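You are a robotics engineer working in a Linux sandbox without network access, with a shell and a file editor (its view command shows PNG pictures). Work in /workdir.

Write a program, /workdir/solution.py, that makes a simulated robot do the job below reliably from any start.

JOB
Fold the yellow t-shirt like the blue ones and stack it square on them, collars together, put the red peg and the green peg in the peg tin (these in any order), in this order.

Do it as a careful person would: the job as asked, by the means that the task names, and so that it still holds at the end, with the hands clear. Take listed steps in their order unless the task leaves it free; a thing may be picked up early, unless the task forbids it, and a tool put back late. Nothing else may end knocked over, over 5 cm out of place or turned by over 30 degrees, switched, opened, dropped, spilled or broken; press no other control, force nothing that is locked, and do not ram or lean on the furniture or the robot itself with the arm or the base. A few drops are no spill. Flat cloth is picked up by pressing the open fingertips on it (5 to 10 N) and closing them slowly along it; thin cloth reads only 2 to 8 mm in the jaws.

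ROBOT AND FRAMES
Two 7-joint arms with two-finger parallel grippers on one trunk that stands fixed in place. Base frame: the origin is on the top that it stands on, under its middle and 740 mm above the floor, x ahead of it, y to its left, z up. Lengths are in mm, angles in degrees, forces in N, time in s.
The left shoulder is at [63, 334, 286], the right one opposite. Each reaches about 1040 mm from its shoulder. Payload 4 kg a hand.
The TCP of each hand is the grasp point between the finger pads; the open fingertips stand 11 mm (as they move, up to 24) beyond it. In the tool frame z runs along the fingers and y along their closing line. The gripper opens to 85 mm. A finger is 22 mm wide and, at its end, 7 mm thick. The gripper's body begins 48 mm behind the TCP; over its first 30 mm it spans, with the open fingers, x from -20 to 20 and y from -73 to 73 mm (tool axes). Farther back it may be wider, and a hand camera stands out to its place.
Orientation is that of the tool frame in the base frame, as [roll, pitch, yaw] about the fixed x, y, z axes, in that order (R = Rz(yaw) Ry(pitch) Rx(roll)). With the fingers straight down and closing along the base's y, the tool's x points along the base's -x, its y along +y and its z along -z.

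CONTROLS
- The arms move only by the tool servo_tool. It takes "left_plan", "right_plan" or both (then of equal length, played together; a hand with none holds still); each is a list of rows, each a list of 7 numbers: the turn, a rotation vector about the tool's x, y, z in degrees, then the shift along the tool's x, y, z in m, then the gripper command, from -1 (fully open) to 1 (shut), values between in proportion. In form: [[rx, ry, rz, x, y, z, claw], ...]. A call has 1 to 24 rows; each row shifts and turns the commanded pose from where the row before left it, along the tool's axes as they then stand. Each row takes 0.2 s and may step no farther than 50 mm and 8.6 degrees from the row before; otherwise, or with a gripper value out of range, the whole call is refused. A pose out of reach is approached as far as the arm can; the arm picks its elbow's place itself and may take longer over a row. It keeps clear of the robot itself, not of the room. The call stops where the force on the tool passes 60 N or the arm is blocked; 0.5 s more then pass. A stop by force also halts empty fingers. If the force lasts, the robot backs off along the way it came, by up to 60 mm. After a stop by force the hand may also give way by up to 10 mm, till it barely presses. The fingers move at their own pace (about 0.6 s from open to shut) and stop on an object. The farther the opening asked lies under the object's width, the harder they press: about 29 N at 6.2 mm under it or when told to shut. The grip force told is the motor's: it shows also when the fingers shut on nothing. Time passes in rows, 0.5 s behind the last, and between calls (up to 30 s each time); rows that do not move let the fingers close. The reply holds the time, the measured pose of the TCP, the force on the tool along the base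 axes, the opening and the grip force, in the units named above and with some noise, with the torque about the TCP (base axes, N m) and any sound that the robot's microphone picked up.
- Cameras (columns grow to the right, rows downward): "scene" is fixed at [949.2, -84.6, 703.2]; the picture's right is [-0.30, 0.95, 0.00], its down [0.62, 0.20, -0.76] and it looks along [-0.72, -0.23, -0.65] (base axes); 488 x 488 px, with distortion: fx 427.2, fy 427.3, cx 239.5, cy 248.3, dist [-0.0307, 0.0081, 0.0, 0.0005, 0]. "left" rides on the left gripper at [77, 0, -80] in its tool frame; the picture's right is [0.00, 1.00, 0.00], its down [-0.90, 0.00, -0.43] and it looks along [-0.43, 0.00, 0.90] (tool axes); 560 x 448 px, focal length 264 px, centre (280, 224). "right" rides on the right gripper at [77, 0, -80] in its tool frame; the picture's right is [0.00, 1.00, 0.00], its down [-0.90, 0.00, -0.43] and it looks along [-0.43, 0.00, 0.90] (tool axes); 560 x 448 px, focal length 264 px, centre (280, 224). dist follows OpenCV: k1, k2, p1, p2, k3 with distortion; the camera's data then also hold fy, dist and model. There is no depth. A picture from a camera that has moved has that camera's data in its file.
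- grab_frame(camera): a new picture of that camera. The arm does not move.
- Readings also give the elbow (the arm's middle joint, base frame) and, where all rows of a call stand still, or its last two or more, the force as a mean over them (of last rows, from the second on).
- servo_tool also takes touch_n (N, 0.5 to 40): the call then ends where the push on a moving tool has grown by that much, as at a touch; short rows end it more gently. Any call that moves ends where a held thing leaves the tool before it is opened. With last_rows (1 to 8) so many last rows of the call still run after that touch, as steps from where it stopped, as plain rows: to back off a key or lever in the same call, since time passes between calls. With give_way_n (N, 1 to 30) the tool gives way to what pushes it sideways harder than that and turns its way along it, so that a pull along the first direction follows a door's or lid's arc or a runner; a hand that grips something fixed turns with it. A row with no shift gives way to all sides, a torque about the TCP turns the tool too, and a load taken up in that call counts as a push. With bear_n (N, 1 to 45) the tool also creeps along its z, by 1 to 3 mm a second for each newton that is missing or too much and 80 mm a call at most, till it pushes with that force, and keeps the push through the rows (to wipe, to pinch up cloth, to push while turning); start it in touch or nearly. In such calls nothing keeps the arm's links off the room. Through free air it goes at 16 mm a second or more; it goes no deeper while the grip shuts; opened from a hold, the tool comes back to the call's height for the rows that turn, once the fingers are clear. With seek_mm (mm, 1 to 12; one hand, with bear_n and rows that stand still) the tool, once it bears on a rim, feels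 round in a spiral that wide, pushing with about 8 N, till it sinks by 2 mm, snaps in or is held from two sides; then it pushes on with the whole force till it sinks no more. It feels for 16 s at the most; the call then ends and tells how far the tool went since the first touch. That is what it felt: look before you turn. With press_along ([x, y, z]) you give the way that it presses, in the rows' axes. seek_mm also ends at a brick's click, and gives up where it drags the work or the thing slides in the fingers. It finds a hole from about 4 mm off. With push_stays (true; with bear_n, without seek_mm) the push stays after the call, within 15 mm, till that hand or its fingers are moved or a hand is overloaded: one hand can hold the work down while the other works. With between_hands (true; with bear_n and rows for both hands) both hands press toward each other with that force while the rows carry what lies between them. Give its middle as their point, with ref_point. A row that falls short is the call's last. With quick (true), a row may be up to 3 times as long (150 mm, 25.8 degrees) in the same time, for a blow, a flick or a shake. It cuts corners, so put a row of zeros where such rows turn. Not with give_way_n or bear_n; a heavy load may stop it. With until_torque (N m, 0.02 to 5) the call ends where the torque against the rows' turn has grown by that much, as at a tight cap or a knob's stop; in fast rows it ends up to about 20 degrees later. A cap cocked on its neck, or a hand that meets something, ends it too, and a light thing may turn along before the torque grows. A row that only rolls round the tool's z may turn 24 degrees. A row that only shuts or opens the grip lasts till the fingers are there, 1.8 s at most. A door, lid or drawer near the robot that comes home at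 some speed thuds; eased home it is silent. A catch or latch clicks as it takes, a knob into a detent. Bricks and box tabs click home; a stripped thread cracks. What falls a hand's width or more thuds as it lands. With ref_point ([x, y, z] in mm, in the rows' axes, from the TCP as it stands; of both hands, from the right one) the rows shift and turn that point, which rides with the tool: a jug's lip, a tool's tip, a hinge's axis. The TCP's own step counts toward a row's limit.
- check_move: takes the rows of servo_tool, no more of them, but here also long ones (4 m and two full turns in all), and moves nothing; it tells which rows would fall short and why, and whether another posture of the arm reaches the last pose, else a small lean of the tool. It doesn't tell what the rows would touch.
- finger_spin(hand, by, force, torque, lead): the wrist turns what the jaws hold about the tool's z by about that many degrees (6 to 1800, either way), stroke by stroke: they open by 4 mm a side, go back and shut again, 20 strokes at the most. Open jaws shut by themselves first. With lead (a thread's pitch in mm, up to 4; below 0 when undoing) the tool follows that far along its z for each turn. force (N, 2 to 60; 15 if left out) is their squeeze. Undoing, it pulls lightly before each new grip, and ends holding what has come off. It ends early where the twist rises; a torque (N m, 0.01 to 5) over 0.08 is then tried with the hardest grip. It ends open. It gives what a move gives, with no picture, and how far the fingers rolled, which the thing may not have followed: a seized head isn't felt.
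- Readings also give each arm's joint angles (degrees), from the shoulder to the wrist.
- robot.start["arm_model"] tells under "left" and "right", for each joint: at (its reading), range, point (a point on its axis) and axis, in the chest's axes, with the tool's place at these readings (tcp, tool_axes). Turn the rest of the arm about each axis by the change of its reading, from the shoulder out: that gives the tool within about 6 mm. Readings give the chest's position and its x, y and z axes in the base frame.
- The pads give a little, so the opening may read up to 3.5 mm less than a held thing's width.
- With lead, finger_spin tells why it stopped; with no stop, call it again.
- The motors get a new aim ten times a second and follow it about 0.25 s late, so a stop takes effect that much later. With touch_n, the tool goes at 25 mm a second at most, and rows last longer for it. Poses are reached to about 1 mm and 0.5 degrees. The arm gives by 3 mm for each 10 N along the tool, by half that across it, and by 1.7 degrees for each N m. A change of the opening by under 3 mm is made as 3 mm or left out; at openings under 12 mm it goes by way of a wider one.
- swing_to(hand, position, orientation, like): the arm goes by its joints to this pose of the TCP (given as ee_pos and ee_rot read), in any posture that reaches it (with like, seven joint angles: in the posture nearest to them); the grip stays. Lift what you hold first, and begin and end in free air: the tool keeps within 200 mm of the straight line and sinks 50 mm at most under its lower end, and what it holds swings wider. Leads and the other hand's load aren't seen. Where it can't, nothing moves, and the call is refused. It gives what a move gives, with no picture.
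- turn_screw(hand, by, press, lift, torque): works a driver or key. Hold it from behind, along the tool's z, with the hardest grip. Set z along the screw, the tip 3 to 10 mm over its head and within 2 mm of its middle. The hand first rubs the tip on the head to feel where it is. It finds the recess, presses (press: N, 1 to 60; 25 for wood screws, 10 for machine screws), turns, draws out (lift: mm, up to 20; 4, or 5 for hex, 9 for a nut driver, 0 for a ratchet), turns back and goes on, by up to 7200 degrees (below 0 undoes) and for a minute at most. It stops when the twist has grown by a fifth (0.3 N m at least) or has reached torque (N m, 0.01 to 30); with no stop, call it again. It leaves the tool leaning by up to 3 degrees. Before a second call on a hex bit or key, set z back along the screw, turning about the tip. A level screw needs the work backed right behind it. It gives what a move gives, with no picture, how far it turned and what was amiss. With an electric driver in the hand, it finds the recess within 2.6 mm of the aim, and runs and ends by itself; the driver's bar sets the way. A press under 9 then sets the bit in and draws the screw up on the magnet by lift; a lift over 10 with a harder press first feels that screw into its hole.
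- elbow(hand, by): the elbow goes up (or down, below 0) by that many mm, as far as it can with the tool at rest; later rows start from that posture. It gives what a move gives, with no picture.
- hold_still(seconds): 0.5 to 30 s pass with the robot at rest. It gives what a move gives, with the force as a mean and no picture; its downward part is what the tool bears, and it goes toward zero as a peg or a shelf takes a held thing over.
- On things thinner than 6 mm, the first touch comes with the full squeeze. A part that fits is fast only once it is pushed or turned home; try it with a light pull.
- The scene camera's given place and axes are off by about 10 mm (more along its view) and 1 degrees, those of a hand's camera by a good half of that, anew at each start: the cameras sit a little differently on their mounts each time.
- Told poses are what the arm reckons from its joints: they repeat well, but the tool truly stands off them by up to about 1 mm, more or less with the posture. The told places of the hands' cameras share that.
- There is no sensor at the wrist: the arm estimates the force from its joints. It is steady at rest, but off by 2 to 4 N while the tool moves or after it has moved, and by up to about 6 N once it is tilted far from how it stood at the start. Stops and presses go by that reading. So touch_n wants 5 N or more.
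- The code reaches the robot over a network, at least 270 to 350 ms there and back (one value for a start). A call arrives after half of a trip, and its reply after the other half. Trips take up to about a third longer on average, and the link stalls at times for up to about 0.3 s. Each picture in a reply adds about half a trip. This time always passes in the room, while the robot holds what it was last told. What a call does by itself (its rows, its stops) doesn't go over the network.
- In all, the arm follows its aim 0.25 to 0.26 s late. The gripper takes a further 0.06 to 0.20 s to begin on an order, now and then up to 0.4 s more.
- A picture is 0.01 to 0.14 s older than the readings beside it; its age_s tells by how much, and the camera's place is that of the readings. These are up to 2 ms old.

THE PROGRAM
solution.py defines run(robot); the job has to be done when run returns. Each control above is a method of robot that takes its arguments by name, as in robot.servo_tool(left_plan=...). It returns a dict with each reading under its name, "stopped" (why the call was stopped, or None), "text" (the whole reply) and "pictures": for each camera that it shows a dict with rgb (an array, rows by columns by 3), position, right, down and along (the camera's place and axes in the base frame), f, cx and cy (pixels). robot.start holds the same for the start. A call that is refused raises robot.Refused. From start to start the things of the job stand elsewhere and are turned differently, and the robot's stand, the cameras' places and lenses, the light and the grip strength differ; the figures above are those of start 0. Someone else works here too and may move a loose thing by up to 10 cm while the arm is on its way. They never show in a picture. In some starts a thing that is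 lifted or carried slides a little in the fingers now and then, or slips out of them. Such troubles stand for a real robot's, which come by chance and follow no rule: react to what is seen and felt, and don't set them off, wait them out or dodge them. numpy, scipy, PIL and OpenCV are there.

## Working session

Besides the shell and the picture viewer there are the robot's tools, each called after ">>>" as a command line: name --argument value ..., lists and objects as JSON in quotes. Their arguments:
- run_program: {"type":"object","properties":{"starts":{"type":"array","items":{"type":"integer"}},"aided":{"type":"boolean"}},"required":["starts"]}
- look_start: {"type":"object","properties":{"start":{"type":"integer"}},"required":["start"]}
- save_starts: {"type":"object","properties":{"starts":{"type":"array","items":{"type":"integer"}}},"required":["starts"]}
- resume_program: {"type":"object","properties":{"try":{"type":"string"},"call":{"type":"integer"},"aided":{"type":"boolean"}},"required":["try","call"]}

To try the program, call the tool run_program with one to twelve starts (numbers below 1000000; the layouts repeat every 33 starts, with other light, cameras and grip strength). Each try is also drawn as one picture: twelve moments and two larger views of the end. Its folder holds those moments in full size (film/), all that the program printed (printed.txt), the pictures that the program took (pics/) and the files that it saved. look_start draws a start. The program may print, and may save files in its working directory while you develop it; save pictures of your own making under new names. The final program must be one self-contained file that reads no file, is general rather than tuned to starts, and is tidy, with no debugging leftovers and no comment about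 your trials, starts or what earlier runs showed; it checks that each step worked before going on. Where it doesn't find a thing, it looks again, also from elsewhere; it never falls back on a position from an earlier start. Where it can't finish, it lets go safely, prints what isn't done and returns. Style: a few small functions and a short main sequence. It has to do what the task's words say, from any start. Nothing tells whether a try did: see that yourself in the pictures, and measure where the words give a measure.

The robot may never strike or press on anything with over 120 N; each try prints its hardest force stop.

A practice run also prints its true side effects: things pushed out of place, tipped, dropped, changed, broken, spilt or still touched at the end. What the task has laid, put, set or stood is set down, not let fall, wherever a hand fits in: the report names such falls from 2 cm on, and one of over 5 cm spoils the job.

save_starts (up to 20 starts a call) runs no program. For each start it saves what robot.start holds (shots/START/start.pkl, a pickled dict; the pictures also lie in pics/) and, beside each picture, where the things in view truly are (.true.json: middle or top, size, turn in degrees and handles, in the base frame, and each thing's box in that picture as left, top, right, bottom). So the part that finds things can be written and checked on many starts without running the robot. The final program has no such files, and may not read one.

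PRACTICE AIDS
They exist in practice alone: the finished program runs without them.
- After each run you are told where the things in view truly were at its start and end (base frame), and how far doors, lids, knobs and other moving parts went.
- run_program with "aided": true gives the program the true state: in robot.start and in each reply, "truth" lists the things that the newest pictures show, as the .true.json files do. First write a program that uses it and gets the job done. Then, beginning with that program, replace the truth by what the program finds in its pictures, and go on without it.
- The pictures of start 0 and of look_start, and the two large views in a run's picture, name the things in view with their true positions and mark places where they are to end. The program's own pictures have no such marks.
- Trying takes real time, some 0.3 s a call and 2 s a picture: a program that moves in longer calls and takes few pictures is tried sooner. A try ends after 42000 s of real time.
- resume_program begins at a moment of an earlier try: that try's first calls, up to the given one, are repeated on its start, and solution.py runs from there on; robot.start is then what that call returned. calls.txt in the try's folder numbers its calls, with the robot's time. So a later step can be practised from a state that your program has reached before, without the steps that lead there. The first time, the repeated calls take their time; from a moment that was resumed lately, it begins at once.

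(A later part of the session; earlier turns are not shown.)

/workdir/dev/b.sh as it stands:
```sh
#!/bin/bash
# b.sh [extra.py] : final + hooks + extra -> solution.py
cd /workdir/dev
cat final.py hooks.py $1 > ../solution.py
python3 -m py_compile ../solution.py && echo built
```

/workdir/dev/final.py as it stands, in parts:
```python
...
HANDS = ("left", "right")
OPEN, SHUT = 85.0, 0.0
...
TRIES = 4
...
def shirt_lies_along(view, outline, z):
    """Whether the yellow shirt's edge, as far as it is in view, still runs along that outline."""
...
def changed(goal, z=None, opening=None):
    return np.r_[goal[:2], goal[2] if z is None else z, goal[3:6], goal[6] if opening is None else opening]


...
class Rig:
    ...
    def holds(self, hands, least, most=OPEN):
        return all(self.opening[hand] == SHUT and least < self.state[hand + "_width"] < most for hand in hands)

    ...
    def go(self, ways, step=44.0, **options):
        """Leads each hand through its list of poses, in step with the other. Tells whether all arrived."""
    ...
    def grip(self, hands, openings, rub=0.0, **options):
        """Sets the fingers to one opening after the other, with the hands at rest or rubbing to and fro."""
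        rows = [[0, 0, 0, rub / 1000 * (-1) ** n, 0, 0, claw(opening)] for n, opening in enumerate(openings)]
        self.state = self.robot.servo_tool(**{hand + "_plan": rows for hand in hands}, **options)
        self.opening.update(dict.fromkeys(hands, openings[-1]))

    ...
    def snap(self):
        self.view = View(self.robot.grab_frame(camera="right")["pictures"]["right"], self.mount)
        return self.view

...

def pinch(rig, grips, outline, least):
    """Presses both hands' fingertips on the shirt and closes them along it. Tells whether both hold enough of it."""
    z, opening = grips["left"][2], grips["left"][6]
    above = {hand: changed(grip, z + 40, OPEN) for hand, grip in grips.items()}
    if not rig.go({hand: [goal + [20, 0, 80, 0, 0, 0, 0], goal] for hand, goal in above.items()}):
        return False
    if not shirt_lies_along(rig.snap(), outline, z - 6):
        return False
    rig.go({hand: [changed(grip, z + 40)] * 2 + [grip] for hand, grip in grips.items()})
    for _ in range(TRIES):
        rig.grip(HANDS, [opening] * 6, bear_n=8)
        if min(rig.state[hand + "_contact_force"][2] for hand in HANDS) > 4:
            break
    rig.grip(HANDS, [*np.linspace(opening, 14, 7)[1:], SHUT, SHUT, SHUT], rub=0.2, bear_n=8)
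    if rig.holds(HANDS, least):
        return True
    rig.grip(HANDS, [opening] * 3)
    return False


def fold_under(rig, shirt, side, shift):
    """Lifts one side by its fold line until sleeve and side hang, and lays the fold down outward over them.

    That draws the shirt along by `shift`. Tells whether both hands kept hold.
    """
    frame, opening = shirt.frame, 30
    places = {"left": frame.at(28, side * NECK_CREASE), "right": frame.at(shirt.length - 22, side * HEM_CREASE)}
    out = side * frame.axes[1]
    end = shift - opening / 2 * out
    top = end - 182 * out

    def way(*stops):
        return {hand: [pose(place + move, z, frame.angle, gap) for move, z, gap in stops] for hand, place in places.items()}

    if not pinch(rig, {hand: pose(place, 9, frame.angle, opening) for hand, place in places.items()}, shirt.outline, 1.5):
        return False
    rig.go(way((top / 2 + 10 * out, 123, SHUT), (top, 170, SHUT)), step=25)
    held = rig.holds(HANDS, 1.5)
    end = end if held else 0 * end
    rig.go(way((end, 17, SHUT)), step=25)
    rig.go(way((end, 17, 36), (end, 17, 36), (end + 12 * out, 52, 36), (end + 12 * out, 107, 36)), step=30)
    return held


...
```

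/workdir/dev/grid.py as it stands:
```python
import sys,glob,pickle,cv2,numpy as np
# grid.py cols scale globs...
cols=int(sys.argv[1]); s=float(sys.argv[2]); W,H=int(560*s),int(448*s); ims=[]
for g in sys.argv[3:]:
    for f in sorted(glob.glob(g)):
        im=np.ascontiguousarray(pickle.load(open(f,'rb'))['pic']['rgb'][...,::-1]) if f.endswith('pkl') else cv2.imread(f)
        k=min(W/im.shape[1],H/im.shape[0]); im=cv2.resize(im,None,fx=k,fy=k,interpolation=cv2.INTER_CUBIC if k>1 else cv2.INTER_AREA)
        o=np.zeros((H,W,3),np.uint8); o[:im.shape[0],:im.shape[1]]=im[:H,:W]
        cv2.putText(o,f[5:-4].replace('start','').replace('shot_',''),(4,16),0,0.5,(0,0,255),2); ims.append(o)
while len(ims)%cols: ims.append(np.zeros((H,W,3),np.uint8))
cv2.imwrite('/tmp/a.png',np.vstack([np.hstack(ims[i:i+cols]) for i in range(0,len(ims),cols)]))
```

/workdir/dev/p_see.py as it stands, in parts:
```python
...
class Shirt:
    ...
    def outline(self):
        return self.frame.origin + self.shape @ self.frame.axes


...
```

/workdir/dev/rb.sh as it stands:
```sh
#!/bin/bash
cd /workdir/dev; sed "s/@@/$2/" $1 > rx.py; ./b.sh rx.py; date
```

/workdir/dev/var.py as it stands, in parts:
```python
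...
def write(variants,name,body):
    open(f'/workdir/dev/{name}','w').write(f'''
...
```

View /tmp/a.png

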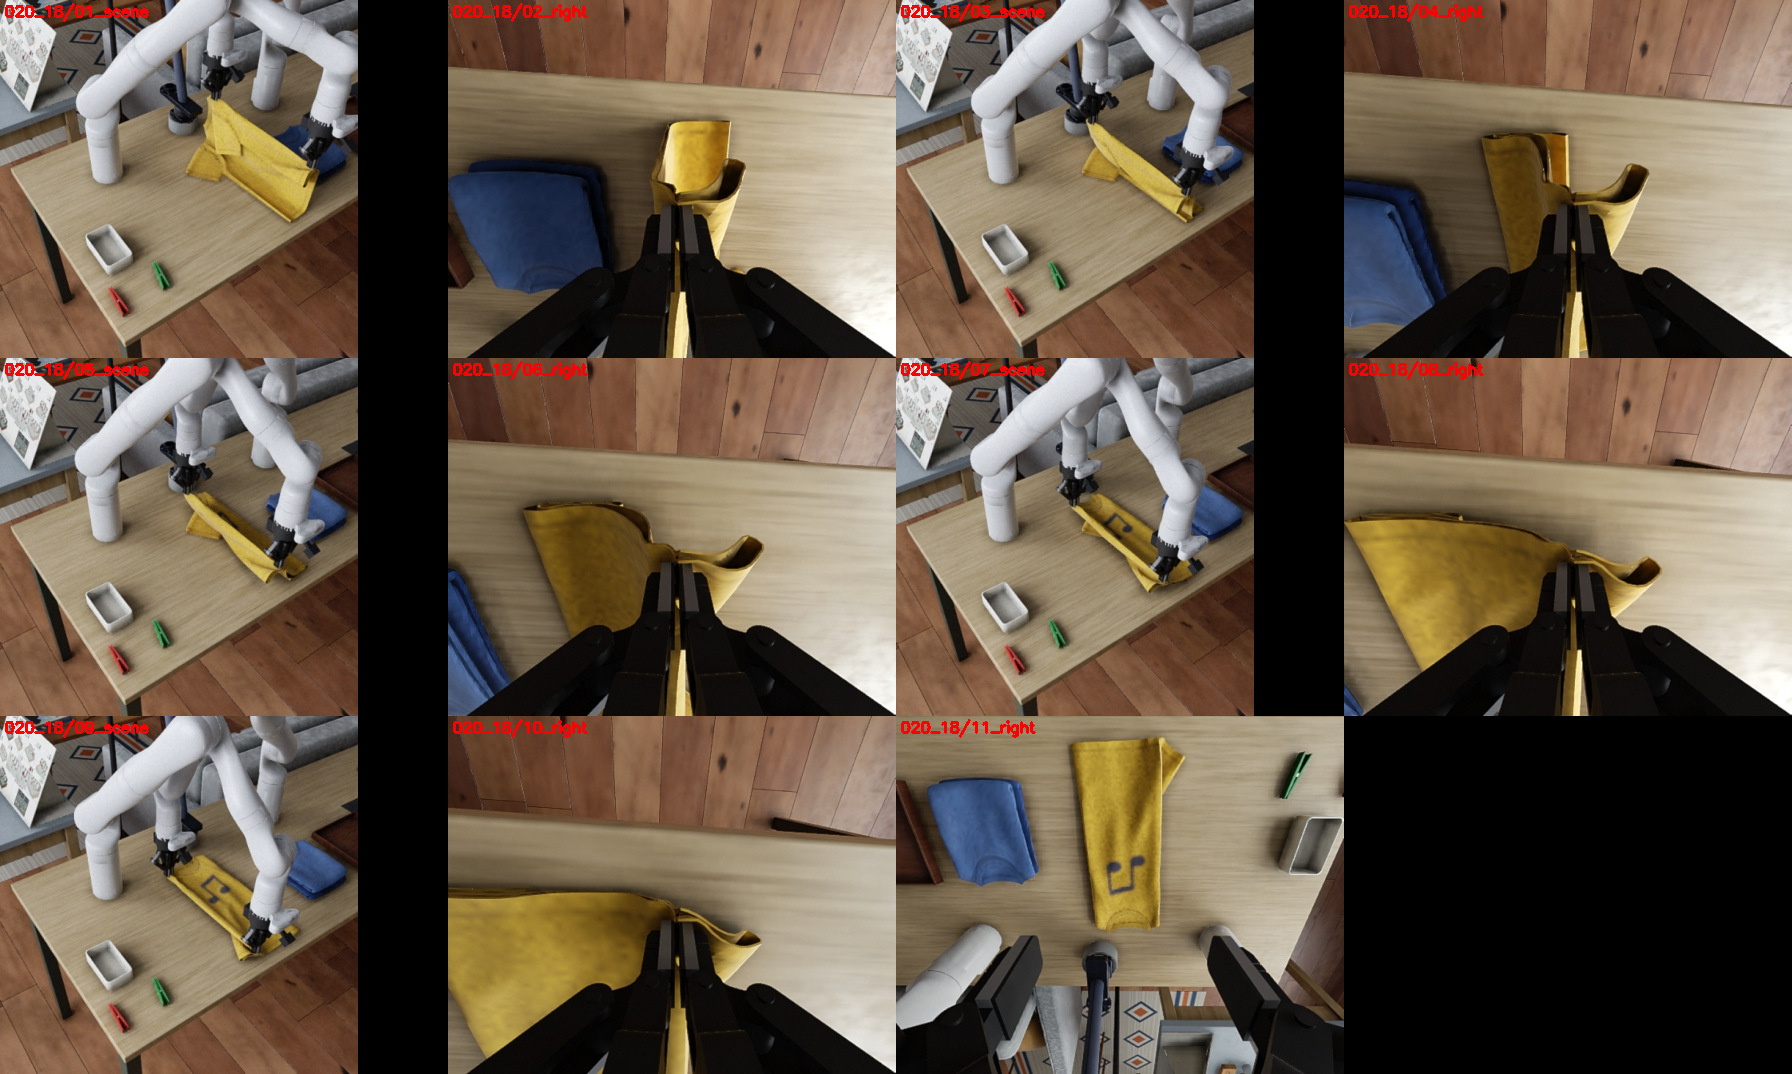

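```bash
cd /workdir/dev; ./rb.sh r3t.py "repinch=30"
```

```text
built
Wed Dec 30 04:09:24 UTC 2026
```

>>> resume_program --try "019_start18" --call 31 --aided true

```text
start 18: the program ran to its end; ended at 116 s after 12 calls; force stops 0; side effects: none; picture: runs/021_start18/film.png
truly, at the start (base frame, mm): yellow t-shirt middle [289.0, -125.0, 2.0], its own corners (two of the hem, then the upper outer ends) [[532.0, -275.0, 2.0], [508.0, 57.0, 2.0], [157.0, 118.0, 3.0], [192.0, -385.0, 3.0]], the middle of its top edge [86.0, -140.0, 2.0], 100% lying open; red peg middle [469.0, -531.0, 8.0], turned 178.0 degrees; peg tin top [330.0, -475.0, 4.0], turned 90.0 degrees; green peg middle [465.0, -406.0, 8.0], turned 168.0 degrees; peg tin middle [330.0, -475.0, 20.0], turned 90.0 degrees; folded blue t-shirt middle [344.0, 235.0, 31.0], turned 93.0 degrees; folded blue t-shirt middle [345.0, 230.0, 10.0], turned 90.0 degrees
truly, at the end (base frame, mm): yellow t-shirt middle [297.0, -67.0, 7.0], its own corners (two of the hem, then the upper outer ends) [[530.0, -67.0, 2.0], [525.0, -30.0, 2.0], [192.0, -148.0, 1.0], [177.0, -18.0, 5.0]], the middle of its top edge [99.0, -84.0, 2.0], 50% lying open; red peg middle [469.0, -531.0, 8.0], turned 178.0 degrees; peg tin top [330.0, -475.0, 4.0], turned 90.0 degrees; green peg middle [465.0, -406.0, 8.0], turned 168.0 degrees; dark tray middle [345.0, 500.0, 13.0], turned 90.0 degrees; folded blue t-shirt middle [344.0, 235.0, 31.0], turned 93.0 degrees; folded blue t-shirt middle [345.0, 230.0, 10.0], turned 90.0 degrees
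v -93.07295631895191 89.43986646233668 [[-93.0, 79.0], [-88.0, 76.0], [-90.0, 82.0], [-89.0, 84.0], [-89.0, 88.0]]
```

```bash
cd /workdir; cut -c1-170 runs/021_start18/log.txt; python3 dev/grid.py 2 1.0 'runs/021_start18/shot_*.pkl'
```

```text
0/191 {'repinch': 30}
81/191 begin | l [ 130.1 -160.5    3.8    3.3] Fz8.0 w5.6 | r [ 514.  -134.     3.6    3.5] Fz8.1 w2.3
84/324 grip  | l [ 129.9 -160.5    3.9    3.3] Fz-0.6 w30.4 | r [ 513.6 -133.8    4.5    3.5] Fz-0.3 w30.4
90/401 grip  | l [ 129.9 -159.4    3.1    3.7] Fz8.4 w30.8 | r [ 514.6 -136.1    2.9    3.5] Fz8.7 w30.8
98/587 grip  | l [ 130.2 -160.5    3.7    3.7] Fz8.3 w4.4 | r [ 515.7 -134.9    3.5    3.9] Fz8.0 w4.0
101/642 held | l [118.2  34.6 164.6   3.7] Fz-2.2 w4.0 | r [500.8  55.2 164.5   3.7] Fz-1.7 w4.0
104/691 held | l [ 128.  -148.9   15.6    3.7] Fz-0.6 w4.0 | r [ 511.6 -126.2   15.5    3.7] Fz-0.4 w4.0
116/733 shot 1 right
```

View /tmp/a.png

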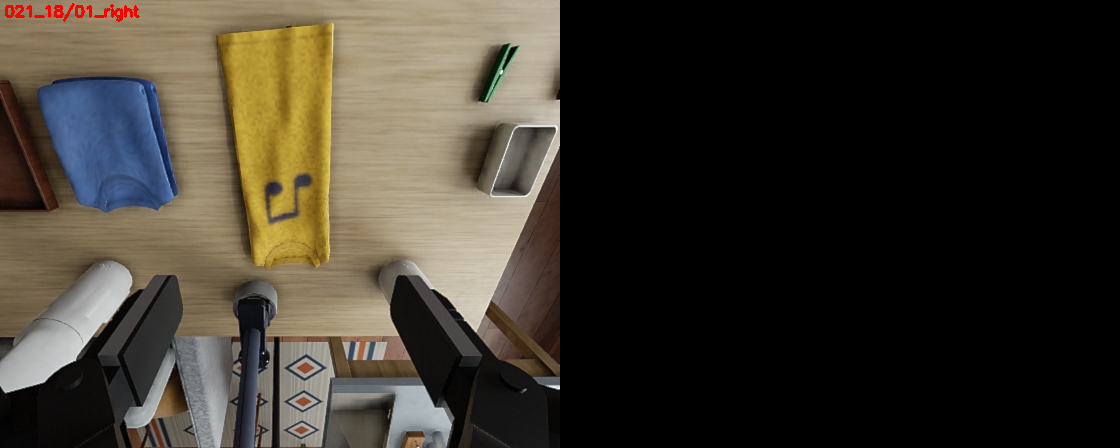

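```bash
cd /workdir/dev; python3 - <<'EOF'
s=open('final.py').read()
a=s.index('def pinch(rig, grips, outline, least):'); b=s.index('def fold_under(')
new='''def close_along_cloth(rig, opening):
    """Presses both hands' fingertips on the cloth and closes them slowly along it."""
    for _ in range(TRIES):
        rig.grip(HANDS, [opening] * 6, bear_n=8)
        if min(rig.state[hand + "_contact_force"][2] for hand in HANDS) > 4:
            break
    rig.grip(HANDS, [*np.linspace(opening, 14, 7)[1:], SHUT, SHUT, SHUT], rub=0.2, bear_n=8)


def pinch(rig, grips, outline, thickness):
    """Takes the shirt with both hands if it still lies along that outline. Tells whether both hold it.

    Cloth splays out of a shallow pinch instead of hanging, so a pinch under that thickness is made again.
    """
    z, opening = grips["left"][2], grips["left"][6]
    above = {hand: changed(grip, z + 40, OPEN) for hand, grip in grips.items()}
    if not rig.go({hand: [goal + [20, 0, 80, 0, 0, 0, 0], goal] for hand, goal in above.items()}):
        return False
    if not shirt_lies_along(rig.snap(), outline, z - 6):
        return False
    for least in (thickness, thickness, thickness / 2):
        rig.go({hand: [changed(grip, z + 40)] * 2 + [grip] for hand, grip in grips.items()})
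        close_along_cloth(rig, opening)
        if rig.holds(HANDS, least):
            return True
        rig.grip(HANDS, [opening] * 3)
    return False


'''
s=s[:a]+new+s[b:]
assert s.count("shirt.outline, 1.5):")==1
s=s.replace("shirt.outline, 1.5):","shirt.outline, 3.0):")
open('final.py','w').write(s)
EOF
./b.sh
```

```text
built
```

>>> run_program --starts '[13,18,19,35,36,39,40,41,43,44,47,51]' --aided true

```text
start 13: the program ran to its end; ended at 278 s after 113 calls; force stops 0; side effects: none; picture: runs/022_start13/film.png
truly, at the start (base frame, mm): yellow t-shirt middle [289.0, -125.0, 2.0], its own corners (two of the hem, then the upper outer ends) [[532.0, -275.0, 2.0], [508.0, 57.0, 2.0], [157.0, 118.0, 3.0], [192.0, -385.0, 3.0]], the middle of its top edge [86.0, -140.0, 2.0], 100% lying open; red peg middle [508.0, -496.0, 8.0], turned -128.0 degrees; peg tin top [330.0, -475.0, 4.0], turned 90.0 degrees; green peg middle [490.0, -300.0, 8.0], turned 175.0 degrees; peg tin middle [330.0, -475.0, 20.0], turned 90.0 degrees; folded blue t-shirt middle [402.0, 252.0, 31.0], turned 97.0 degrees; folded blue t-shirt middle [402.0, 245.0, 10.0], turned 94.0 degrees
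truly, at the end (base frame, mm): yellow t-shirt middle [412.0, 250.0, 55.0], its own corners (two of the hem, then the upper outer ends) [[322.0, 222.0, 57.0], [303.0, 251.0, 54.0], [372.0, 221.0, 51.0], [368.0, 311.0, 61.0]], the middle of its top edge [301.0, 235.0, 53.0], 25% lying open; red peg middle [329.0, -503.0, 12.0], turned -179.0 degrees; peg tin top [330.0, -477.0, 4.0], turned 90.0 degrees; green peg middle [328.0, -469.0, 12.0], turned 180.0 degrees; peg tin middle [330.0, -477.0, 20.0], turned 90.0 degrees; folded blue t-shirt middle [402.0, 252.0, 31.0], turned 97.0 degrees; folded blue t-shirt middle [402.0, 245.0, 10.0], turned 94.0 degrees
Done.

start 18: the program ran to its end; ended at 266 s after 112 calls; force stops 0; side effects: none; picture: runs/022_start18/film.png
truly, at the start (base frame, mm): yellow t-shirt middle [289.0, -125.0, 2.0], its own corners (two of the hem, then the upper outer ends) [[532.0, -275.0, 2.0], [508.0, 57.0, 2.0], [157.0, 118.0, 3.0], [192.0, -385.0, 3.0]], the middle of its top edge [86.0, -140.0, 2.0], 100% lying open; red peg middle [469.0, -531.0, 8.0], turned 178.0 degrees; peg tin top [330.0, -475.0, 4.0], turned 90.0 degrees; green peg middle [465.0, -406.0, 8.0], turned 168.0 degrees; peg tin middle [330.0, -475.0, 20.0], turned 90.0 degrees; folded blue t-shirt middle [344.0, 235.0, 31.0], turned 93.0 degrees; folded blue t-shirt middle [345.0, 230.0, 10.0], turned 90.0 degrees
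truly, at the end (base frame, mm): yellow t-shirt middle [349.0, 232.0, 54.0], its own corners (two of the hem, then the upper outer ends) [[239.0, 183.0, 52.0], [241.0, 257.0, 50.0], [293.0, 237.0, 52.0], [324.0, 299.0, 55.0]], the middle of its top edge [239.0, 223.0, 52.0], 26% lying open; red peg middle [327.0, -502.0, 12.0], turned -178.0 degrees; peg tin top [330.0, -475.0, 4.0], turned 90.0 degrees; green peg middle [327.0, -468.0, 12.0], turned -179.0 degrees; peg tin middle [330.0, -475.0, 20.0], turned 90.0 degrees; dark tray middle [345.0, 500.0, 13.0], turned 90.0 degrees; folded blue t-shirt middle [344.0, 235.0, 31.0], turned 93.0 degrees; folded blue t-shirt middle [345.0, 230.0, 10.0], turned 90.0 degrees
Done.

start 19: the program ran to its end; ended at 301 s after 124 calls; force stops 0; side effects: none; picture: runs/022_start19/film.png
truly, at the start (base frame, mm): yellow t-shirt middle [289.0, -125.0, 2.0], its own corners (two of the hem, then the upper outer ends) [[532.0, -275.0, 2.0], [508.0, 57.0, 2.0], [157.0, 118.0, 3.0], [192.0, -385.0, 3.0]], the middle of its top edge [86.0, -140.0, 2.0], 100% lying open; red peg middle [496.0, -500.0, 8.0], turned 100.0 degrees; peg tin top [330.0, -475.0, 4.0], turned 90.0 degrees; green peg middle [446.0, -356.0, 8.0], turned 175.0 degrees; peg tin middle [330.0, -475.0, 20.0], turned 90.0 degrees; folded blue t-shirt middle [366.0, 258.0, 31.0], turned 96.0 degrees; folded blue t-shirt middle [366.0, 251.0, 10.0], turned 93.0 degrees
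truly, at the end (base frame, mm): yellow t-shirt middle [378.0, 254.0, 55.0], its own corners (two of the hem, then the upper outer ends) [[287.0, 215.0, 59.0], [271.0, 257.0, 50.0], [326.0, 233.0, 58.0], [337.0, 313.0, 63.0]], the middle of its top edge [272.0, 237.0, 52.0], 26% lying open; red peg middle [328.0, -503.0, 12.0], turned -179.0 degrees; peg tin top [330.0, -477.0, 4.0], turned 90.0 degrees; green peg middle [326.0, -470.0, 12.0], turned 180.0 degrees; peg tin middle [330.0, -477.0, 20.0], turned 90.0 degrees; folded blue t-shirt middle [366.0, 258.0, 31.0], turned 96.0 degrees; folded blue t-shirt middle [366.0, 251.0, 10.0], turned 93.0 degrees
Done.

start 35: the program ran to its end; ended at 261 s after 107 calls; force stops 0; side effects: none; picture: runs/022_start35/film.png
truly, at the start (base frame, mm): yellow t-shirt middle [289.0, -125.0, 2.0], its own corners (two of the hem, then the upper outer ends) [[532.0, -275.0, 2.0], [508.0, 57.0, 2.0], [157.0, 118.0, 3.0], [192.0, -385.0, 3.0]], the middle of its top edge [86.0, -140.0, 2.0], 100% lying open; red peg middle [440.0, -334.0, 8.0], turned -148.0 degrees; peg tin top [330.0, -475.0, 4.0], turned 90.0 degrees; green peg middle [459.0, -401.0, 8.0], turned -164.0 degrees; peg tin middle [330.0, -475.0, 20.0], turned 90.0 degrees
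truly, at the end (base frame, mm): yellow t-shirt middle [328.0, 258.0, 54.0], its own corners (two of the hem, then the upper outer ends) [[222.0, 235.0, 55.0], [220.0, 302.0, 53.0], [283.0, 239.0, 51.0], [296.0, 312.0, 57.0]], the middle of its top edge [215.0, 264.0, 53.0], 27% lying open; red peg middle [328.0, -504.0, 12.0], turned -177.0 degrees; peg tin top [330.0, -477.0, 4.0], turned 91.0 degrees; green peg middle [325.0, -471.0, 12.0], turned -179.0 degrees; peg tin middle [330.0, -477.0, 20.0], turned 91.0 degrees; folded blue t-shirt middle [320.0, 260.0, 31.0], turned 87.0 degrees; folded blue t-shirt middle [322.0, 260.0, 10.0], turned 85.0 degrees
Done.

start 36: the program ran to its end; ended at 267 s after 109 calls; force stops 0; side effects: none; picture: runs/022_start36/film.png
truly, at the start (base frame, mm): yellow t-shirt middle [289.0, -125.0, 2.0], its own corners (two of the hem, then the upper outer ends) [[532.0, -275.0, 2.0], [508.0, 57.0, 2.0], [157.0, 118.0, 3.0], [192.0, -385.0, 3.0]], the middle of its top edge [86.0, -140.0, 2.0], 100% lying open; red peg middle [486.0, -494.0, 8.0], turned 56.0 degrees; peg tin top [330.0, -475.0, 4.0], turned 90.0 degrees; green peg middle [434.0, -349.0, 8.0], turned -172.0 degrees; peg tin middle [330.0, -475.0, 20.0], turned 90.0 degrees
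truly, at the end (base frame, mm): yellow t-shirt middle [354.0, 254.0, 55.0], its own corners (two of the hem, then the upper outer ends) [[241.0, 215.0, 51.0], [251.0, 283.0, 49.0], [306.0, 243.0, 48.0], [324.0, 319.0, 61.0]], the middle of its top edge [244.0, 269.0, 48.0], 27% lying open; red peg middle [327.0, -503.0, 12.0], turned -1.0 degrees; peg tin top [330.0, -476.0, 4.0], turned 90.0 degrees; green peg middle [327.0, -469.0, 12.0], turned -180.0 degrees; peg tin middle [330.0, -476.0, 20.0], turned 90.0 degrees; dark tray middle [345.0, 500.0, 13.0], turned 90.0 degrees; folded blue t-shirt middle [346.0, 256.0, 31.0], turned 86.0 degrees; green cloth middle [341.0, 791.0, 24.0], its own corners [[347.0, 778.0, 3.0], [374.0, 885.0, 4.0], [377.0, 777.0, 22.0], [333.0, 666.0, 3.0]], 20% lying open; folded blue t-shirt middle [347.0, 257.0, 10.0], turned 83.0 degrees
Done.

start 39: the program ran to its end; ended at 265 s after 109 calls; force stops 0; side effects: none; picture: runs/022_start39/film.png
truly, at the start (base frame, mm): yellow t-shirt middle [289.0, -125.0, 2.0], its own corners (two of the hem, then the upper outer ends) [[532.0, -275.0, 2.0], [508.0, 57.0, 2.0], [157.0, 118.0, 3.0], [192.0, -385.0, 3.0]], the middle of its top edge [86.0, -140.0, 2.0], 100% lying open; red peg middle [501.0, -507.0, 8.0], turned -72.0 degrees; peg tin top [330.0, -475.0, 4.0], turned 90.0 degrees; green peg middle [472.0, -377.0, 8.0], turned -146.0 degrees; peg tin middle [330.0, -475.0, 20.0], turned 90.0 degrees; folded blue t-shirt middle [349.0, 222.0, 31.0], turned 89.0 degrees; folded blue t-shirt middle [351.0, 221.0, 10.0], turned 86.0 degrees
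truly, at the end (base frame, mm): yellow t-shirt middle [357.0, 219.0, 55.0], its own corners (two of the hem, then the upper outer ends) [[250.0, 175.0, 47.0], [270.0, 222.0, 54.0], [317.0, 232.0, 57.0], [323.0, 271.0, 59.0]], the middle of its top edge [250.0, 220.0, 45.0], 27% lying open; red peg middle [329.0, -500.0, 12.0], turned -1.0 degrees; peg tin top [330.0, -474.0, 4.0], turned 90.0 degrees; green peg middle [327.0, -465.0, 12.0], turned 180.0 degrees; peg tin middle [330.0, -474.0, 20.0], turned 90.0 degrees; folded blue t-shirt middle [349.0, 222.0, 31.0], turned 89.0 degrees; folded blue t-shirt middle [351.0, 221.0, 10.0], turned 86.0 degrees
Done.

start 40: the program ran to its end; ended at 290 s after 120 calls; force stops 0; side effects: none; picture: runs/022_start40/film.png
truly, at the start (base frame, mm): yellow t-shirt middle [289.0, -125.0, 2.0], its own corners (two of the hem, then the upper outer ends) [[532.0, -275.0, 2.0], [508.0, 57.0, 2.0], [157.0, 118.0, 3.0], [192.0, -385.0, 3.0]], the middle of its top edge [86.0, -140.0, 2.0], 100% lying open; red peg middle [505.0, -482.0, 8.0], turned 39.0 degrees; peg tin top [330.0, -475.0, 4.0], turned 90.0 degrees; green peg middle [483.0, -336.0, 8.0], turned -166.0 degrees; peg tin middle [330.0, -475.0, 20.0], turned 90.0 degrees
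truly, at the end (base frame, mm): yellow t-shirt middle [373.0, 254.0, 54.0], its own corners (two of the hem, then the upper outer ends) [[271.0, 254.0, 55.0], [273.0, 288.0, 51.0], [319.0, 261.0, 52.0], [355.0, 320.0, 58.0]], the middle of its top edge [266.0, 279.0, 52.0], 26% lying open; red peg middle [328.0, -502.0, 12.0], turned -2.0 degrees; peg tin top [330.0, -475.0, 4.0], turned 90.0 degrees; green peg middle [327.0, -467.0, 12.0], turned 178.0 degrees; peg tin middle [330.0, -475.0, 20.0], turned 90.0 degrees; folded blue t-shirt middle [367.0, 256.0, 31.0], turned 78.0 degrees; folded blue t-shirt middle [369.0, 256.0, 10.0], turned 76.0 degrees
Done.

start 41: the program ran to its end; ended at 288 s after 117 calls; force stops 0; side effects: none; picture: runs/022_start41/film.png
truly, at the start (base frame, mm): yellow t-shirt middle [289.0, -125.0, 2.0], its own corners (two of the hem, then the upper outer ends) [[532.0, -275.0, 2.0], [508.0, 57.0, 2.0], [157.0, 118.0, 3.0], [192.0, -385.0, 3.0]], the middle of its top edge [86.0, -140.0, 2.0], 100% lying open; red peg middle [496.0, -498.0, 8.0], turned -3.0 degrees; peg tin top [330.0, -475.0, 4.0], turned 90.0 degrees; green peg middle [498.0, -331.0, 8.0], turned 18.0 degrees; peg tin middle [330.0, -475.0, 20.0], turned 90.0 degrees; folded blue t-shirt middle [369.0, 239.0, 31.0], turned 84.0 degrees; folded blue t-shirt middle [370.0, 241.0, 10.0], turned 82.0 degrees
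truly, at the end (base frame, mm): yellow t-shirt middle [376.0, 238.0, 55.0], its own corners (two of the hem, then the upper outer ends) [[259.0, 213.0, 53.0], [278.0, 260.0, 47.0], [327.0, 239.0, 53.0], [353.0, 301.0, 57.0]], the middle of its top edge [267.0, 251.0, 52.0], 26% lying open; red peg middle [328.0, -508.0, 12.0], turned -1.0 degrees; peg tin top [330.0, -481.0, 4.0], turned 91.0 degrees; green peg middle [325.0, -475.0, 12.0], turned 3.0 degrees; peg tin middle [330.0, -481.0, 20.0], turned 91.0 degrees; folded blue t-shirt middle [369.0, 239.0, 31.0], turned 84.0 degrees; folded blue t-shirt middle [370.0, 241.0, 10.0], turned 82.0 degrees
Done.

start 43: the program ran to its end; ended at 271 s after 110 calls; force stops 0; side effects: none; picture: runs/022_start43/film.png
truly, at the start (base frame, mm): yellow t-shirt middle [289.0, -125.0, 2.0], its own corners (two of the hem, then the upper outer ends) [[532.0, -275.0, 2.0], [508.0, 57.0, 2.0], [157.0, 118.0, 3.0], [192.0, -385.0, 3.0]], the middle of its top edge [86.0, -140.0, 2.0], 100% lying open; red peg middle [477.0, -515.0, 8.0], turned -157.0 degrees; peg tin top [330.0, -475.0, 4.0], turned 90.0 degrees; green peg middle [376.0, -323.0, 8.0], turned -174.0 degrees; peg tin middle [330.0, -475.0, 20.0], turned 90.0 degrees; folded blue t-shirt middle [371.0, 251.0, 31.0], turned 92.0 degrees; folded blue t-shirt middle [373.0, 247.0, 10.0], turned 90.0 degrees
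truly, at the end (base frame, mm): yellow t-shirt middle [379.0, 250.0, 56.0], its own corners (two of the hem, then the upper outer ends) [[271.0, 177.0, 51.0], [275.0, 290.0, 51.0], [340.0, 234.0, 53.0], [342.0, 303.0, 61.0]], the middle of its top edge [272.0, 239.0, 44.0], 27% lying open; red peg middle [326.0, -504.0, 12.0], turned -178.0 degrees; peg tin top [330.0, -477.0, 4.0], turned 90.0 degrees; green peg middle [328.0, -471.0, 12.0], turned 179.0 degrees; peg tin middle [330.0, -477.0, 20.0], turned 90.0 degrees; folded blue t-shirt middle [372.0, 252.0, 31.0], turned 92.0 degrees; folded blue t-shirt middle [373.0, 247.0, 10.0], turned 90.0 degrees
Done.

start 44: the program ran to its end; ended at 261 s after 106 calls; force stops 0; side effects: none; picture: runs/022_start44/film.png
truly, at the start (base frame, mm): yellow t-shirt middle [289.0, -125.0, 2.0], its own corners (two of the hem, then the upper outer ends) [[532.0, -275.0, 2.0], [508.0, 57.0, 2.0], [157.0, 118.0, 3.0], [192.0, -385.0, 3.0]], the middle of its top edge [86.0, -140.0, 2.0], 100% lying open; red peg middle [457.0, -505.0, 8.0], turned -72.0 degrees; peg tin top [330.0, -475.0, 4.0], turned 90.0 degrees; green peg middle [371.0, -344.0, 8.0], turned 169.0 degrees; peg tin middle [330.0, -475.0, 20.0], turned 90.0 degrees
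truly, at the end (base frame, mm): yellow t-shirt middle [334.0, 255.0, 54.0], its own corners (two of the hem, then the upper outer ends) [[239.0, 225.0, 55.0], [233.0, 259.0, 54.0], [288.0, 235.0, 48.0], [295.0, 316.0, 57.0]], the middle of its top edge [224.0, 252.0, 50.0], 26% lying open; red peg middle [328.0, -501.0, 12.0], turned 1.0 degrees; peg tin top [330.0, -476.0, 4.0], turned 90.0 degrees; green peg middle [328.0, -468.0, 12.0], turned 179.0 degrees; peg tin middle [330.0, -476.0, 20.0], turned 90.0 degrees; dark tray middle [345.0, 500.0, 13.0], turned 90.0 degrees; folded blue t-shirt middle [322.0, 253.0, 31.0], turned 97.0 degrees; folded blue t-shirt middle [321.0, 246.0, 10.0], turned 94.0 degrees
Done.

start 47: the program ran to its end; ended at 275 s after 111 calls; force stops 0; side effects: none; picture: runs/022_start47/film.png
truly, at the start (base frame, mm): yellow t-shirt middle [289.0, -125.0, 2.0], its own corners (two of the hem, then the upper outer ends) [[532.0, -275.0, 2.0], [508.0, 57.0, 2.0], [157.0, 118.0, 3.0], [192.0, -385.0, 3.0]], the middle of its top edge [86.0, -140.0, 2.0], 100% lying open; red peg middle [460.0, -362.0, 8.0], turned 174.0 degrees; peg tin top [330.0, -475.0, 4.0], turned 90.0 degrees; green peg middle [346.0, -315.0, 8.0], turned -166.0 degrees; peg tin middle [330.0, -475.0, 20.0], turned 90.0 degrees
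truly, at the end (base frame, mm): yellow t-shirt middle [337.0, 257.0, 55.0], its own corners (two of the hem, then the upper outer ends) [[240.0, 239.0, 52.0], [233.0, 264.0, 46.0], [286.0, 255.0, 55.0], [295.0, 321.0, 65.0]], the middle of its top edge [229.0, 237.0, 48.0], 26% lying open; red peg middle [326.0, -501.0, 12.0], turned -179.0 degrees; peg tin top [330.0, -475.0, 4.0], turned 90.0 degrees; green peg middle [327.0, -468.0, 12.0], turned 180.0 degrees; peg tin middle [330.0, -475.0, 20.0], turned 90.0 degrees; dark tray middle [345.0, 500.0, 13.0], turned 90.0 degrees; folded blue t-shirt middle [327.0, 259.0, 31.0], turned 95.0 degrees; folded blue t-shirt middle [327.0, 253.0, 10.0], turned 92.0 degrees
Done.

start 51: the program ran to its end; ended at 264 s after 108 calls; force stops 0; side effects: none; picture: runs/022_start51/film.png
truly, at the start (base frame, mm): yellow t-shirt middle [289.0, -125.0, 2.0], its own corners (two of the hem, then the upper outer ends) [[532.0, -275.0, 2.0], [508.0, 57.0, 2.0], [157.0, 118.0, 3.0], [192.0, -385.0, 3.0]], the middle of its top edge [86.0, -140.0, 2.0], 100% lying open; red peg middle [469.0, -531.0, 8.0], turned 178.0 degrees; peg tin top [330.0, -475.0, 4.0], turned 90.0 degrees; green peg middle [465.0, -406.0, 8.0], turned 168.0 degrees; peg tin middle [330.0, -475.0, 20.0], turned 90.0 degrees; folded blue t-shirt middle [344.0, 235.0, 31.0], turned 93.0 degrees; folded blue t-shirt middle [345.0, 230.0, 10.0], turned 90.0 degrees
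truly, at the end (base frame, mm): yellow t-shirt middle [352.0, 231.0, 54.0], its own corners (two of the hem, then the upper outer ends) [[250.0, 186.0, 50.0], [235.0, 275.0, 53.0], [305.0, 232.0, 47.0], [310.0, 286.0, 56.0]], the middle of its top edge [242.0, 219.0, 48.0], 27% lying open; red peg middle [327.0, -503.0, 12.0], turned -178.0 degrees; peg tin top [330.0, -477.0, 4.0], turned 90.0 degrees; green peg middle [328.0, -470.0, 12.0], turned 180.0 degrees; peg tin middle [330.0, -477.0, 20.0], turned 90.0 degrees; dark tray middle [345.0, 500.0, 13.0], turned 90.0 degrees; folded blue t-shirt middle [344.0, 235.0, 31.0], turned 93.0 degrees; folded blue t-shirt middle [345.0, 230.0, 10.0], turned 90.0 degrees
Done.
```

```bash
cd /workdir; python3 dev/tops.py 22 0; python3 - <<'EOF'
import glob,re
for d in sorted(glob.glob('runs/022_*')):
    L=open(d+'/log.txt').read().split('\n'); out=[]
    for l in L:
        w=re.findall(r' w([\d.]+)',l)
        if ' grip ' in l and w and max(map(float,w))<12: out.append('/'.join(w))
        if 'follow_shirt' in l: out.append('->'+re.findall(r'x(\d+)\)',l)[0])
        if ' GO ' in l: out.append('GO:'+l[l.index('GO')+3:][:60])
        if 'pick_peg' in l or 'make_room True' in l: out.append(' '.join(l.split()[1:]))
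    print(d[5:],*out)
EOF
```

```text
022_start13 u -120..115 v -95..87 size 235 x 182 fill 0.941 w@ [180, 177, 171, 167, 164] ('top 76', 'neck', [-102.0, -5.0], 'corners', [[104, 81], [-95, 82], [-93, -93], [111, -81]])
022_start18 u -121..110 v -98..91 size 230 x 189 fill 0.928 w@ [186, 186, 179, 172, 170] ('top 74', 'neck', [-105.0, -6.0], 'corners', [[96, 81], [-98, 84], [-99, -94], [98, -87]])
022_start19 u -111..120 v -99..87 size 231 x 186 fill 0.949 w@ [176, 176, 175, 170, 167] ('top 76', 'neck', [-96.0, -11.0], 'corners', [[100, 84], [-97, 77], [-88, -97], [114, -83]])
022_start35 u -121..113 v -97..92 size 233 x 189 fill 0.943 w@ [188, 184, 178, 170, 176] ('top 76', 'neck', [-105.0, -2.0], 'corners', [[-98, 88], [-96, -91], [103, -90], [101, 77]])
022_start36 u -118..115 v -94..98 size 233 x 192 fill 0.922 w@ [188, 191, 181, 174, 169] ('top 74', 'neck', [-103.0, 6.0], 'corners', [[-92, 93], [-95, -95], [103, -81], [110, 80]])
022_start39 u -115..112 v -98..95 size 227 x 193 fill 0.954 w@ [181, 182, 181, 181, 183] ('top 76', 'neck', [-99.0, -4.0], 'corners', [[99, 91], [-99, 85], [-90, -98], [98, -90]])
022_start40 u -118..110 v -91..91 size 228 x 182 fill 0.939 w@ [179, 180, 171, 168, 162] ('top 74', 'neck', [-104.0, 1.0], 'corners', [[-102, 84], [-99, -88], [106, -81], [104, 77]])
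022_start41 u -118..111 v -91..89 size 228 x 180 fill 0.936 w@ [176, 176, 171, 167, 166] ('top 77', 'neck', [-103.0, 1.0], 'corners', [[-99, 82], [-96, -89], [100, -77], [104, 83]])
022_start43 u -114..113 v -104..95 size 227 x 198 fill 0.929 w@ [190, 197, 184, 179, 176] ('top 77', 'neck', [-100.0, -10.0], 'corners', [[104, 85], [-98, 89], [-97, -95], [102, -83]])
022_start44 u -113..119 v -89..97 size 232 x 186 fill 0.947 w@ [173, 180, 182, 177, 174] ('top 72', 'neck', [-97.0, 11.0], 'corners', [[114, 81], [-91, 91], [-99, -77], [100, -89]])
022_start47 u -115..113 v -96..86 size 228 x 182 fill 0.956 w@ [175, 176, 171, 169, 170] ('top 74', 'neck', [-100.0, -13.0], 'corners', [[108, 76], [-99, 76], [-97, -92], [108, -88]])
022_start51 u -120..114 v -103..87 size 233 x 190 fill 0.934 w@ [189, 185, 175, 171, 167] ('top 76', 'neck', [-103.0, -11.0], 'corners', [[106, 75], [-94, 88], [-92, -100], [108, -86]])
022_start13 3.6/2.4 3.6/4.8 ->350 5.2/5.2 ->177 8.0/8.0 pick_peg red True GO:False stopped in row 11 (right hand): the force on the tool  pick_peg green True GO:False stopped in row 11 (right hand): the force on the tool 
022_start18 3.6/3.6 ->360 5.2/2.3 3.2/3.6 ->187 7.2/6.8 pick_peg red True pick_peg green True
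022_start19 3.2/4.8 ->361 5.3/2.8 5.3/4.4 ->184 6.9/8.5 pick_peg red False pick_peg red True pick_peg green True GO:False stopped in row 11 (right hand): the force on the tool 
022_start35 3.1/3.6 ->359 3.1/5.2 ->194 6.8/7.5 pick_peg red True pick_peg green True
022_start36 5.3/5.6 ->359 5.3/4.0 ->185 8.2/8.2 pick_peg red True pick_peg green True GO:False stopped in row 11 (right hand): the force on the tool 
022_start39 5.2/3.6 ->359 5.6/4.8 ->196 6.9/6.9 pick_peg red True pick_peg green True
022_start40 4.5/4.5 ->359 5.1/4.8 ->189 6.3/7.5 pick_peg red False pick_peg red True pick_peg green True
022_start41 4.3/2.0 4.0/2.3 4.9/2.9 ->347 5.2/4.3 ->179 7.2/6.8 pick_peg red True pick_peg green True
022_start43 3.6/5.2 ->356 5.2/2.8 5.6/5.2 ->191 7.6/7.6 pick_peg red True pick_peg green True
022_start44 4.8/4.4 ->359 5.7/4.8 ->186 8.0/7.6 pick_peg red True pick_peg green True
022_start47 3.2/4.3 ->360 4.9/1.9 4.9/4.3 ->182 7.3/7.3 pick_peg red True pick_peg green True GO:False stopped in row 11 (right hand): the force on the tool 
022_start51 4.8/4.8 ->358 4.4/4.0 ->188 6.8/7.6 pick_peg red True pick_peg green True
```

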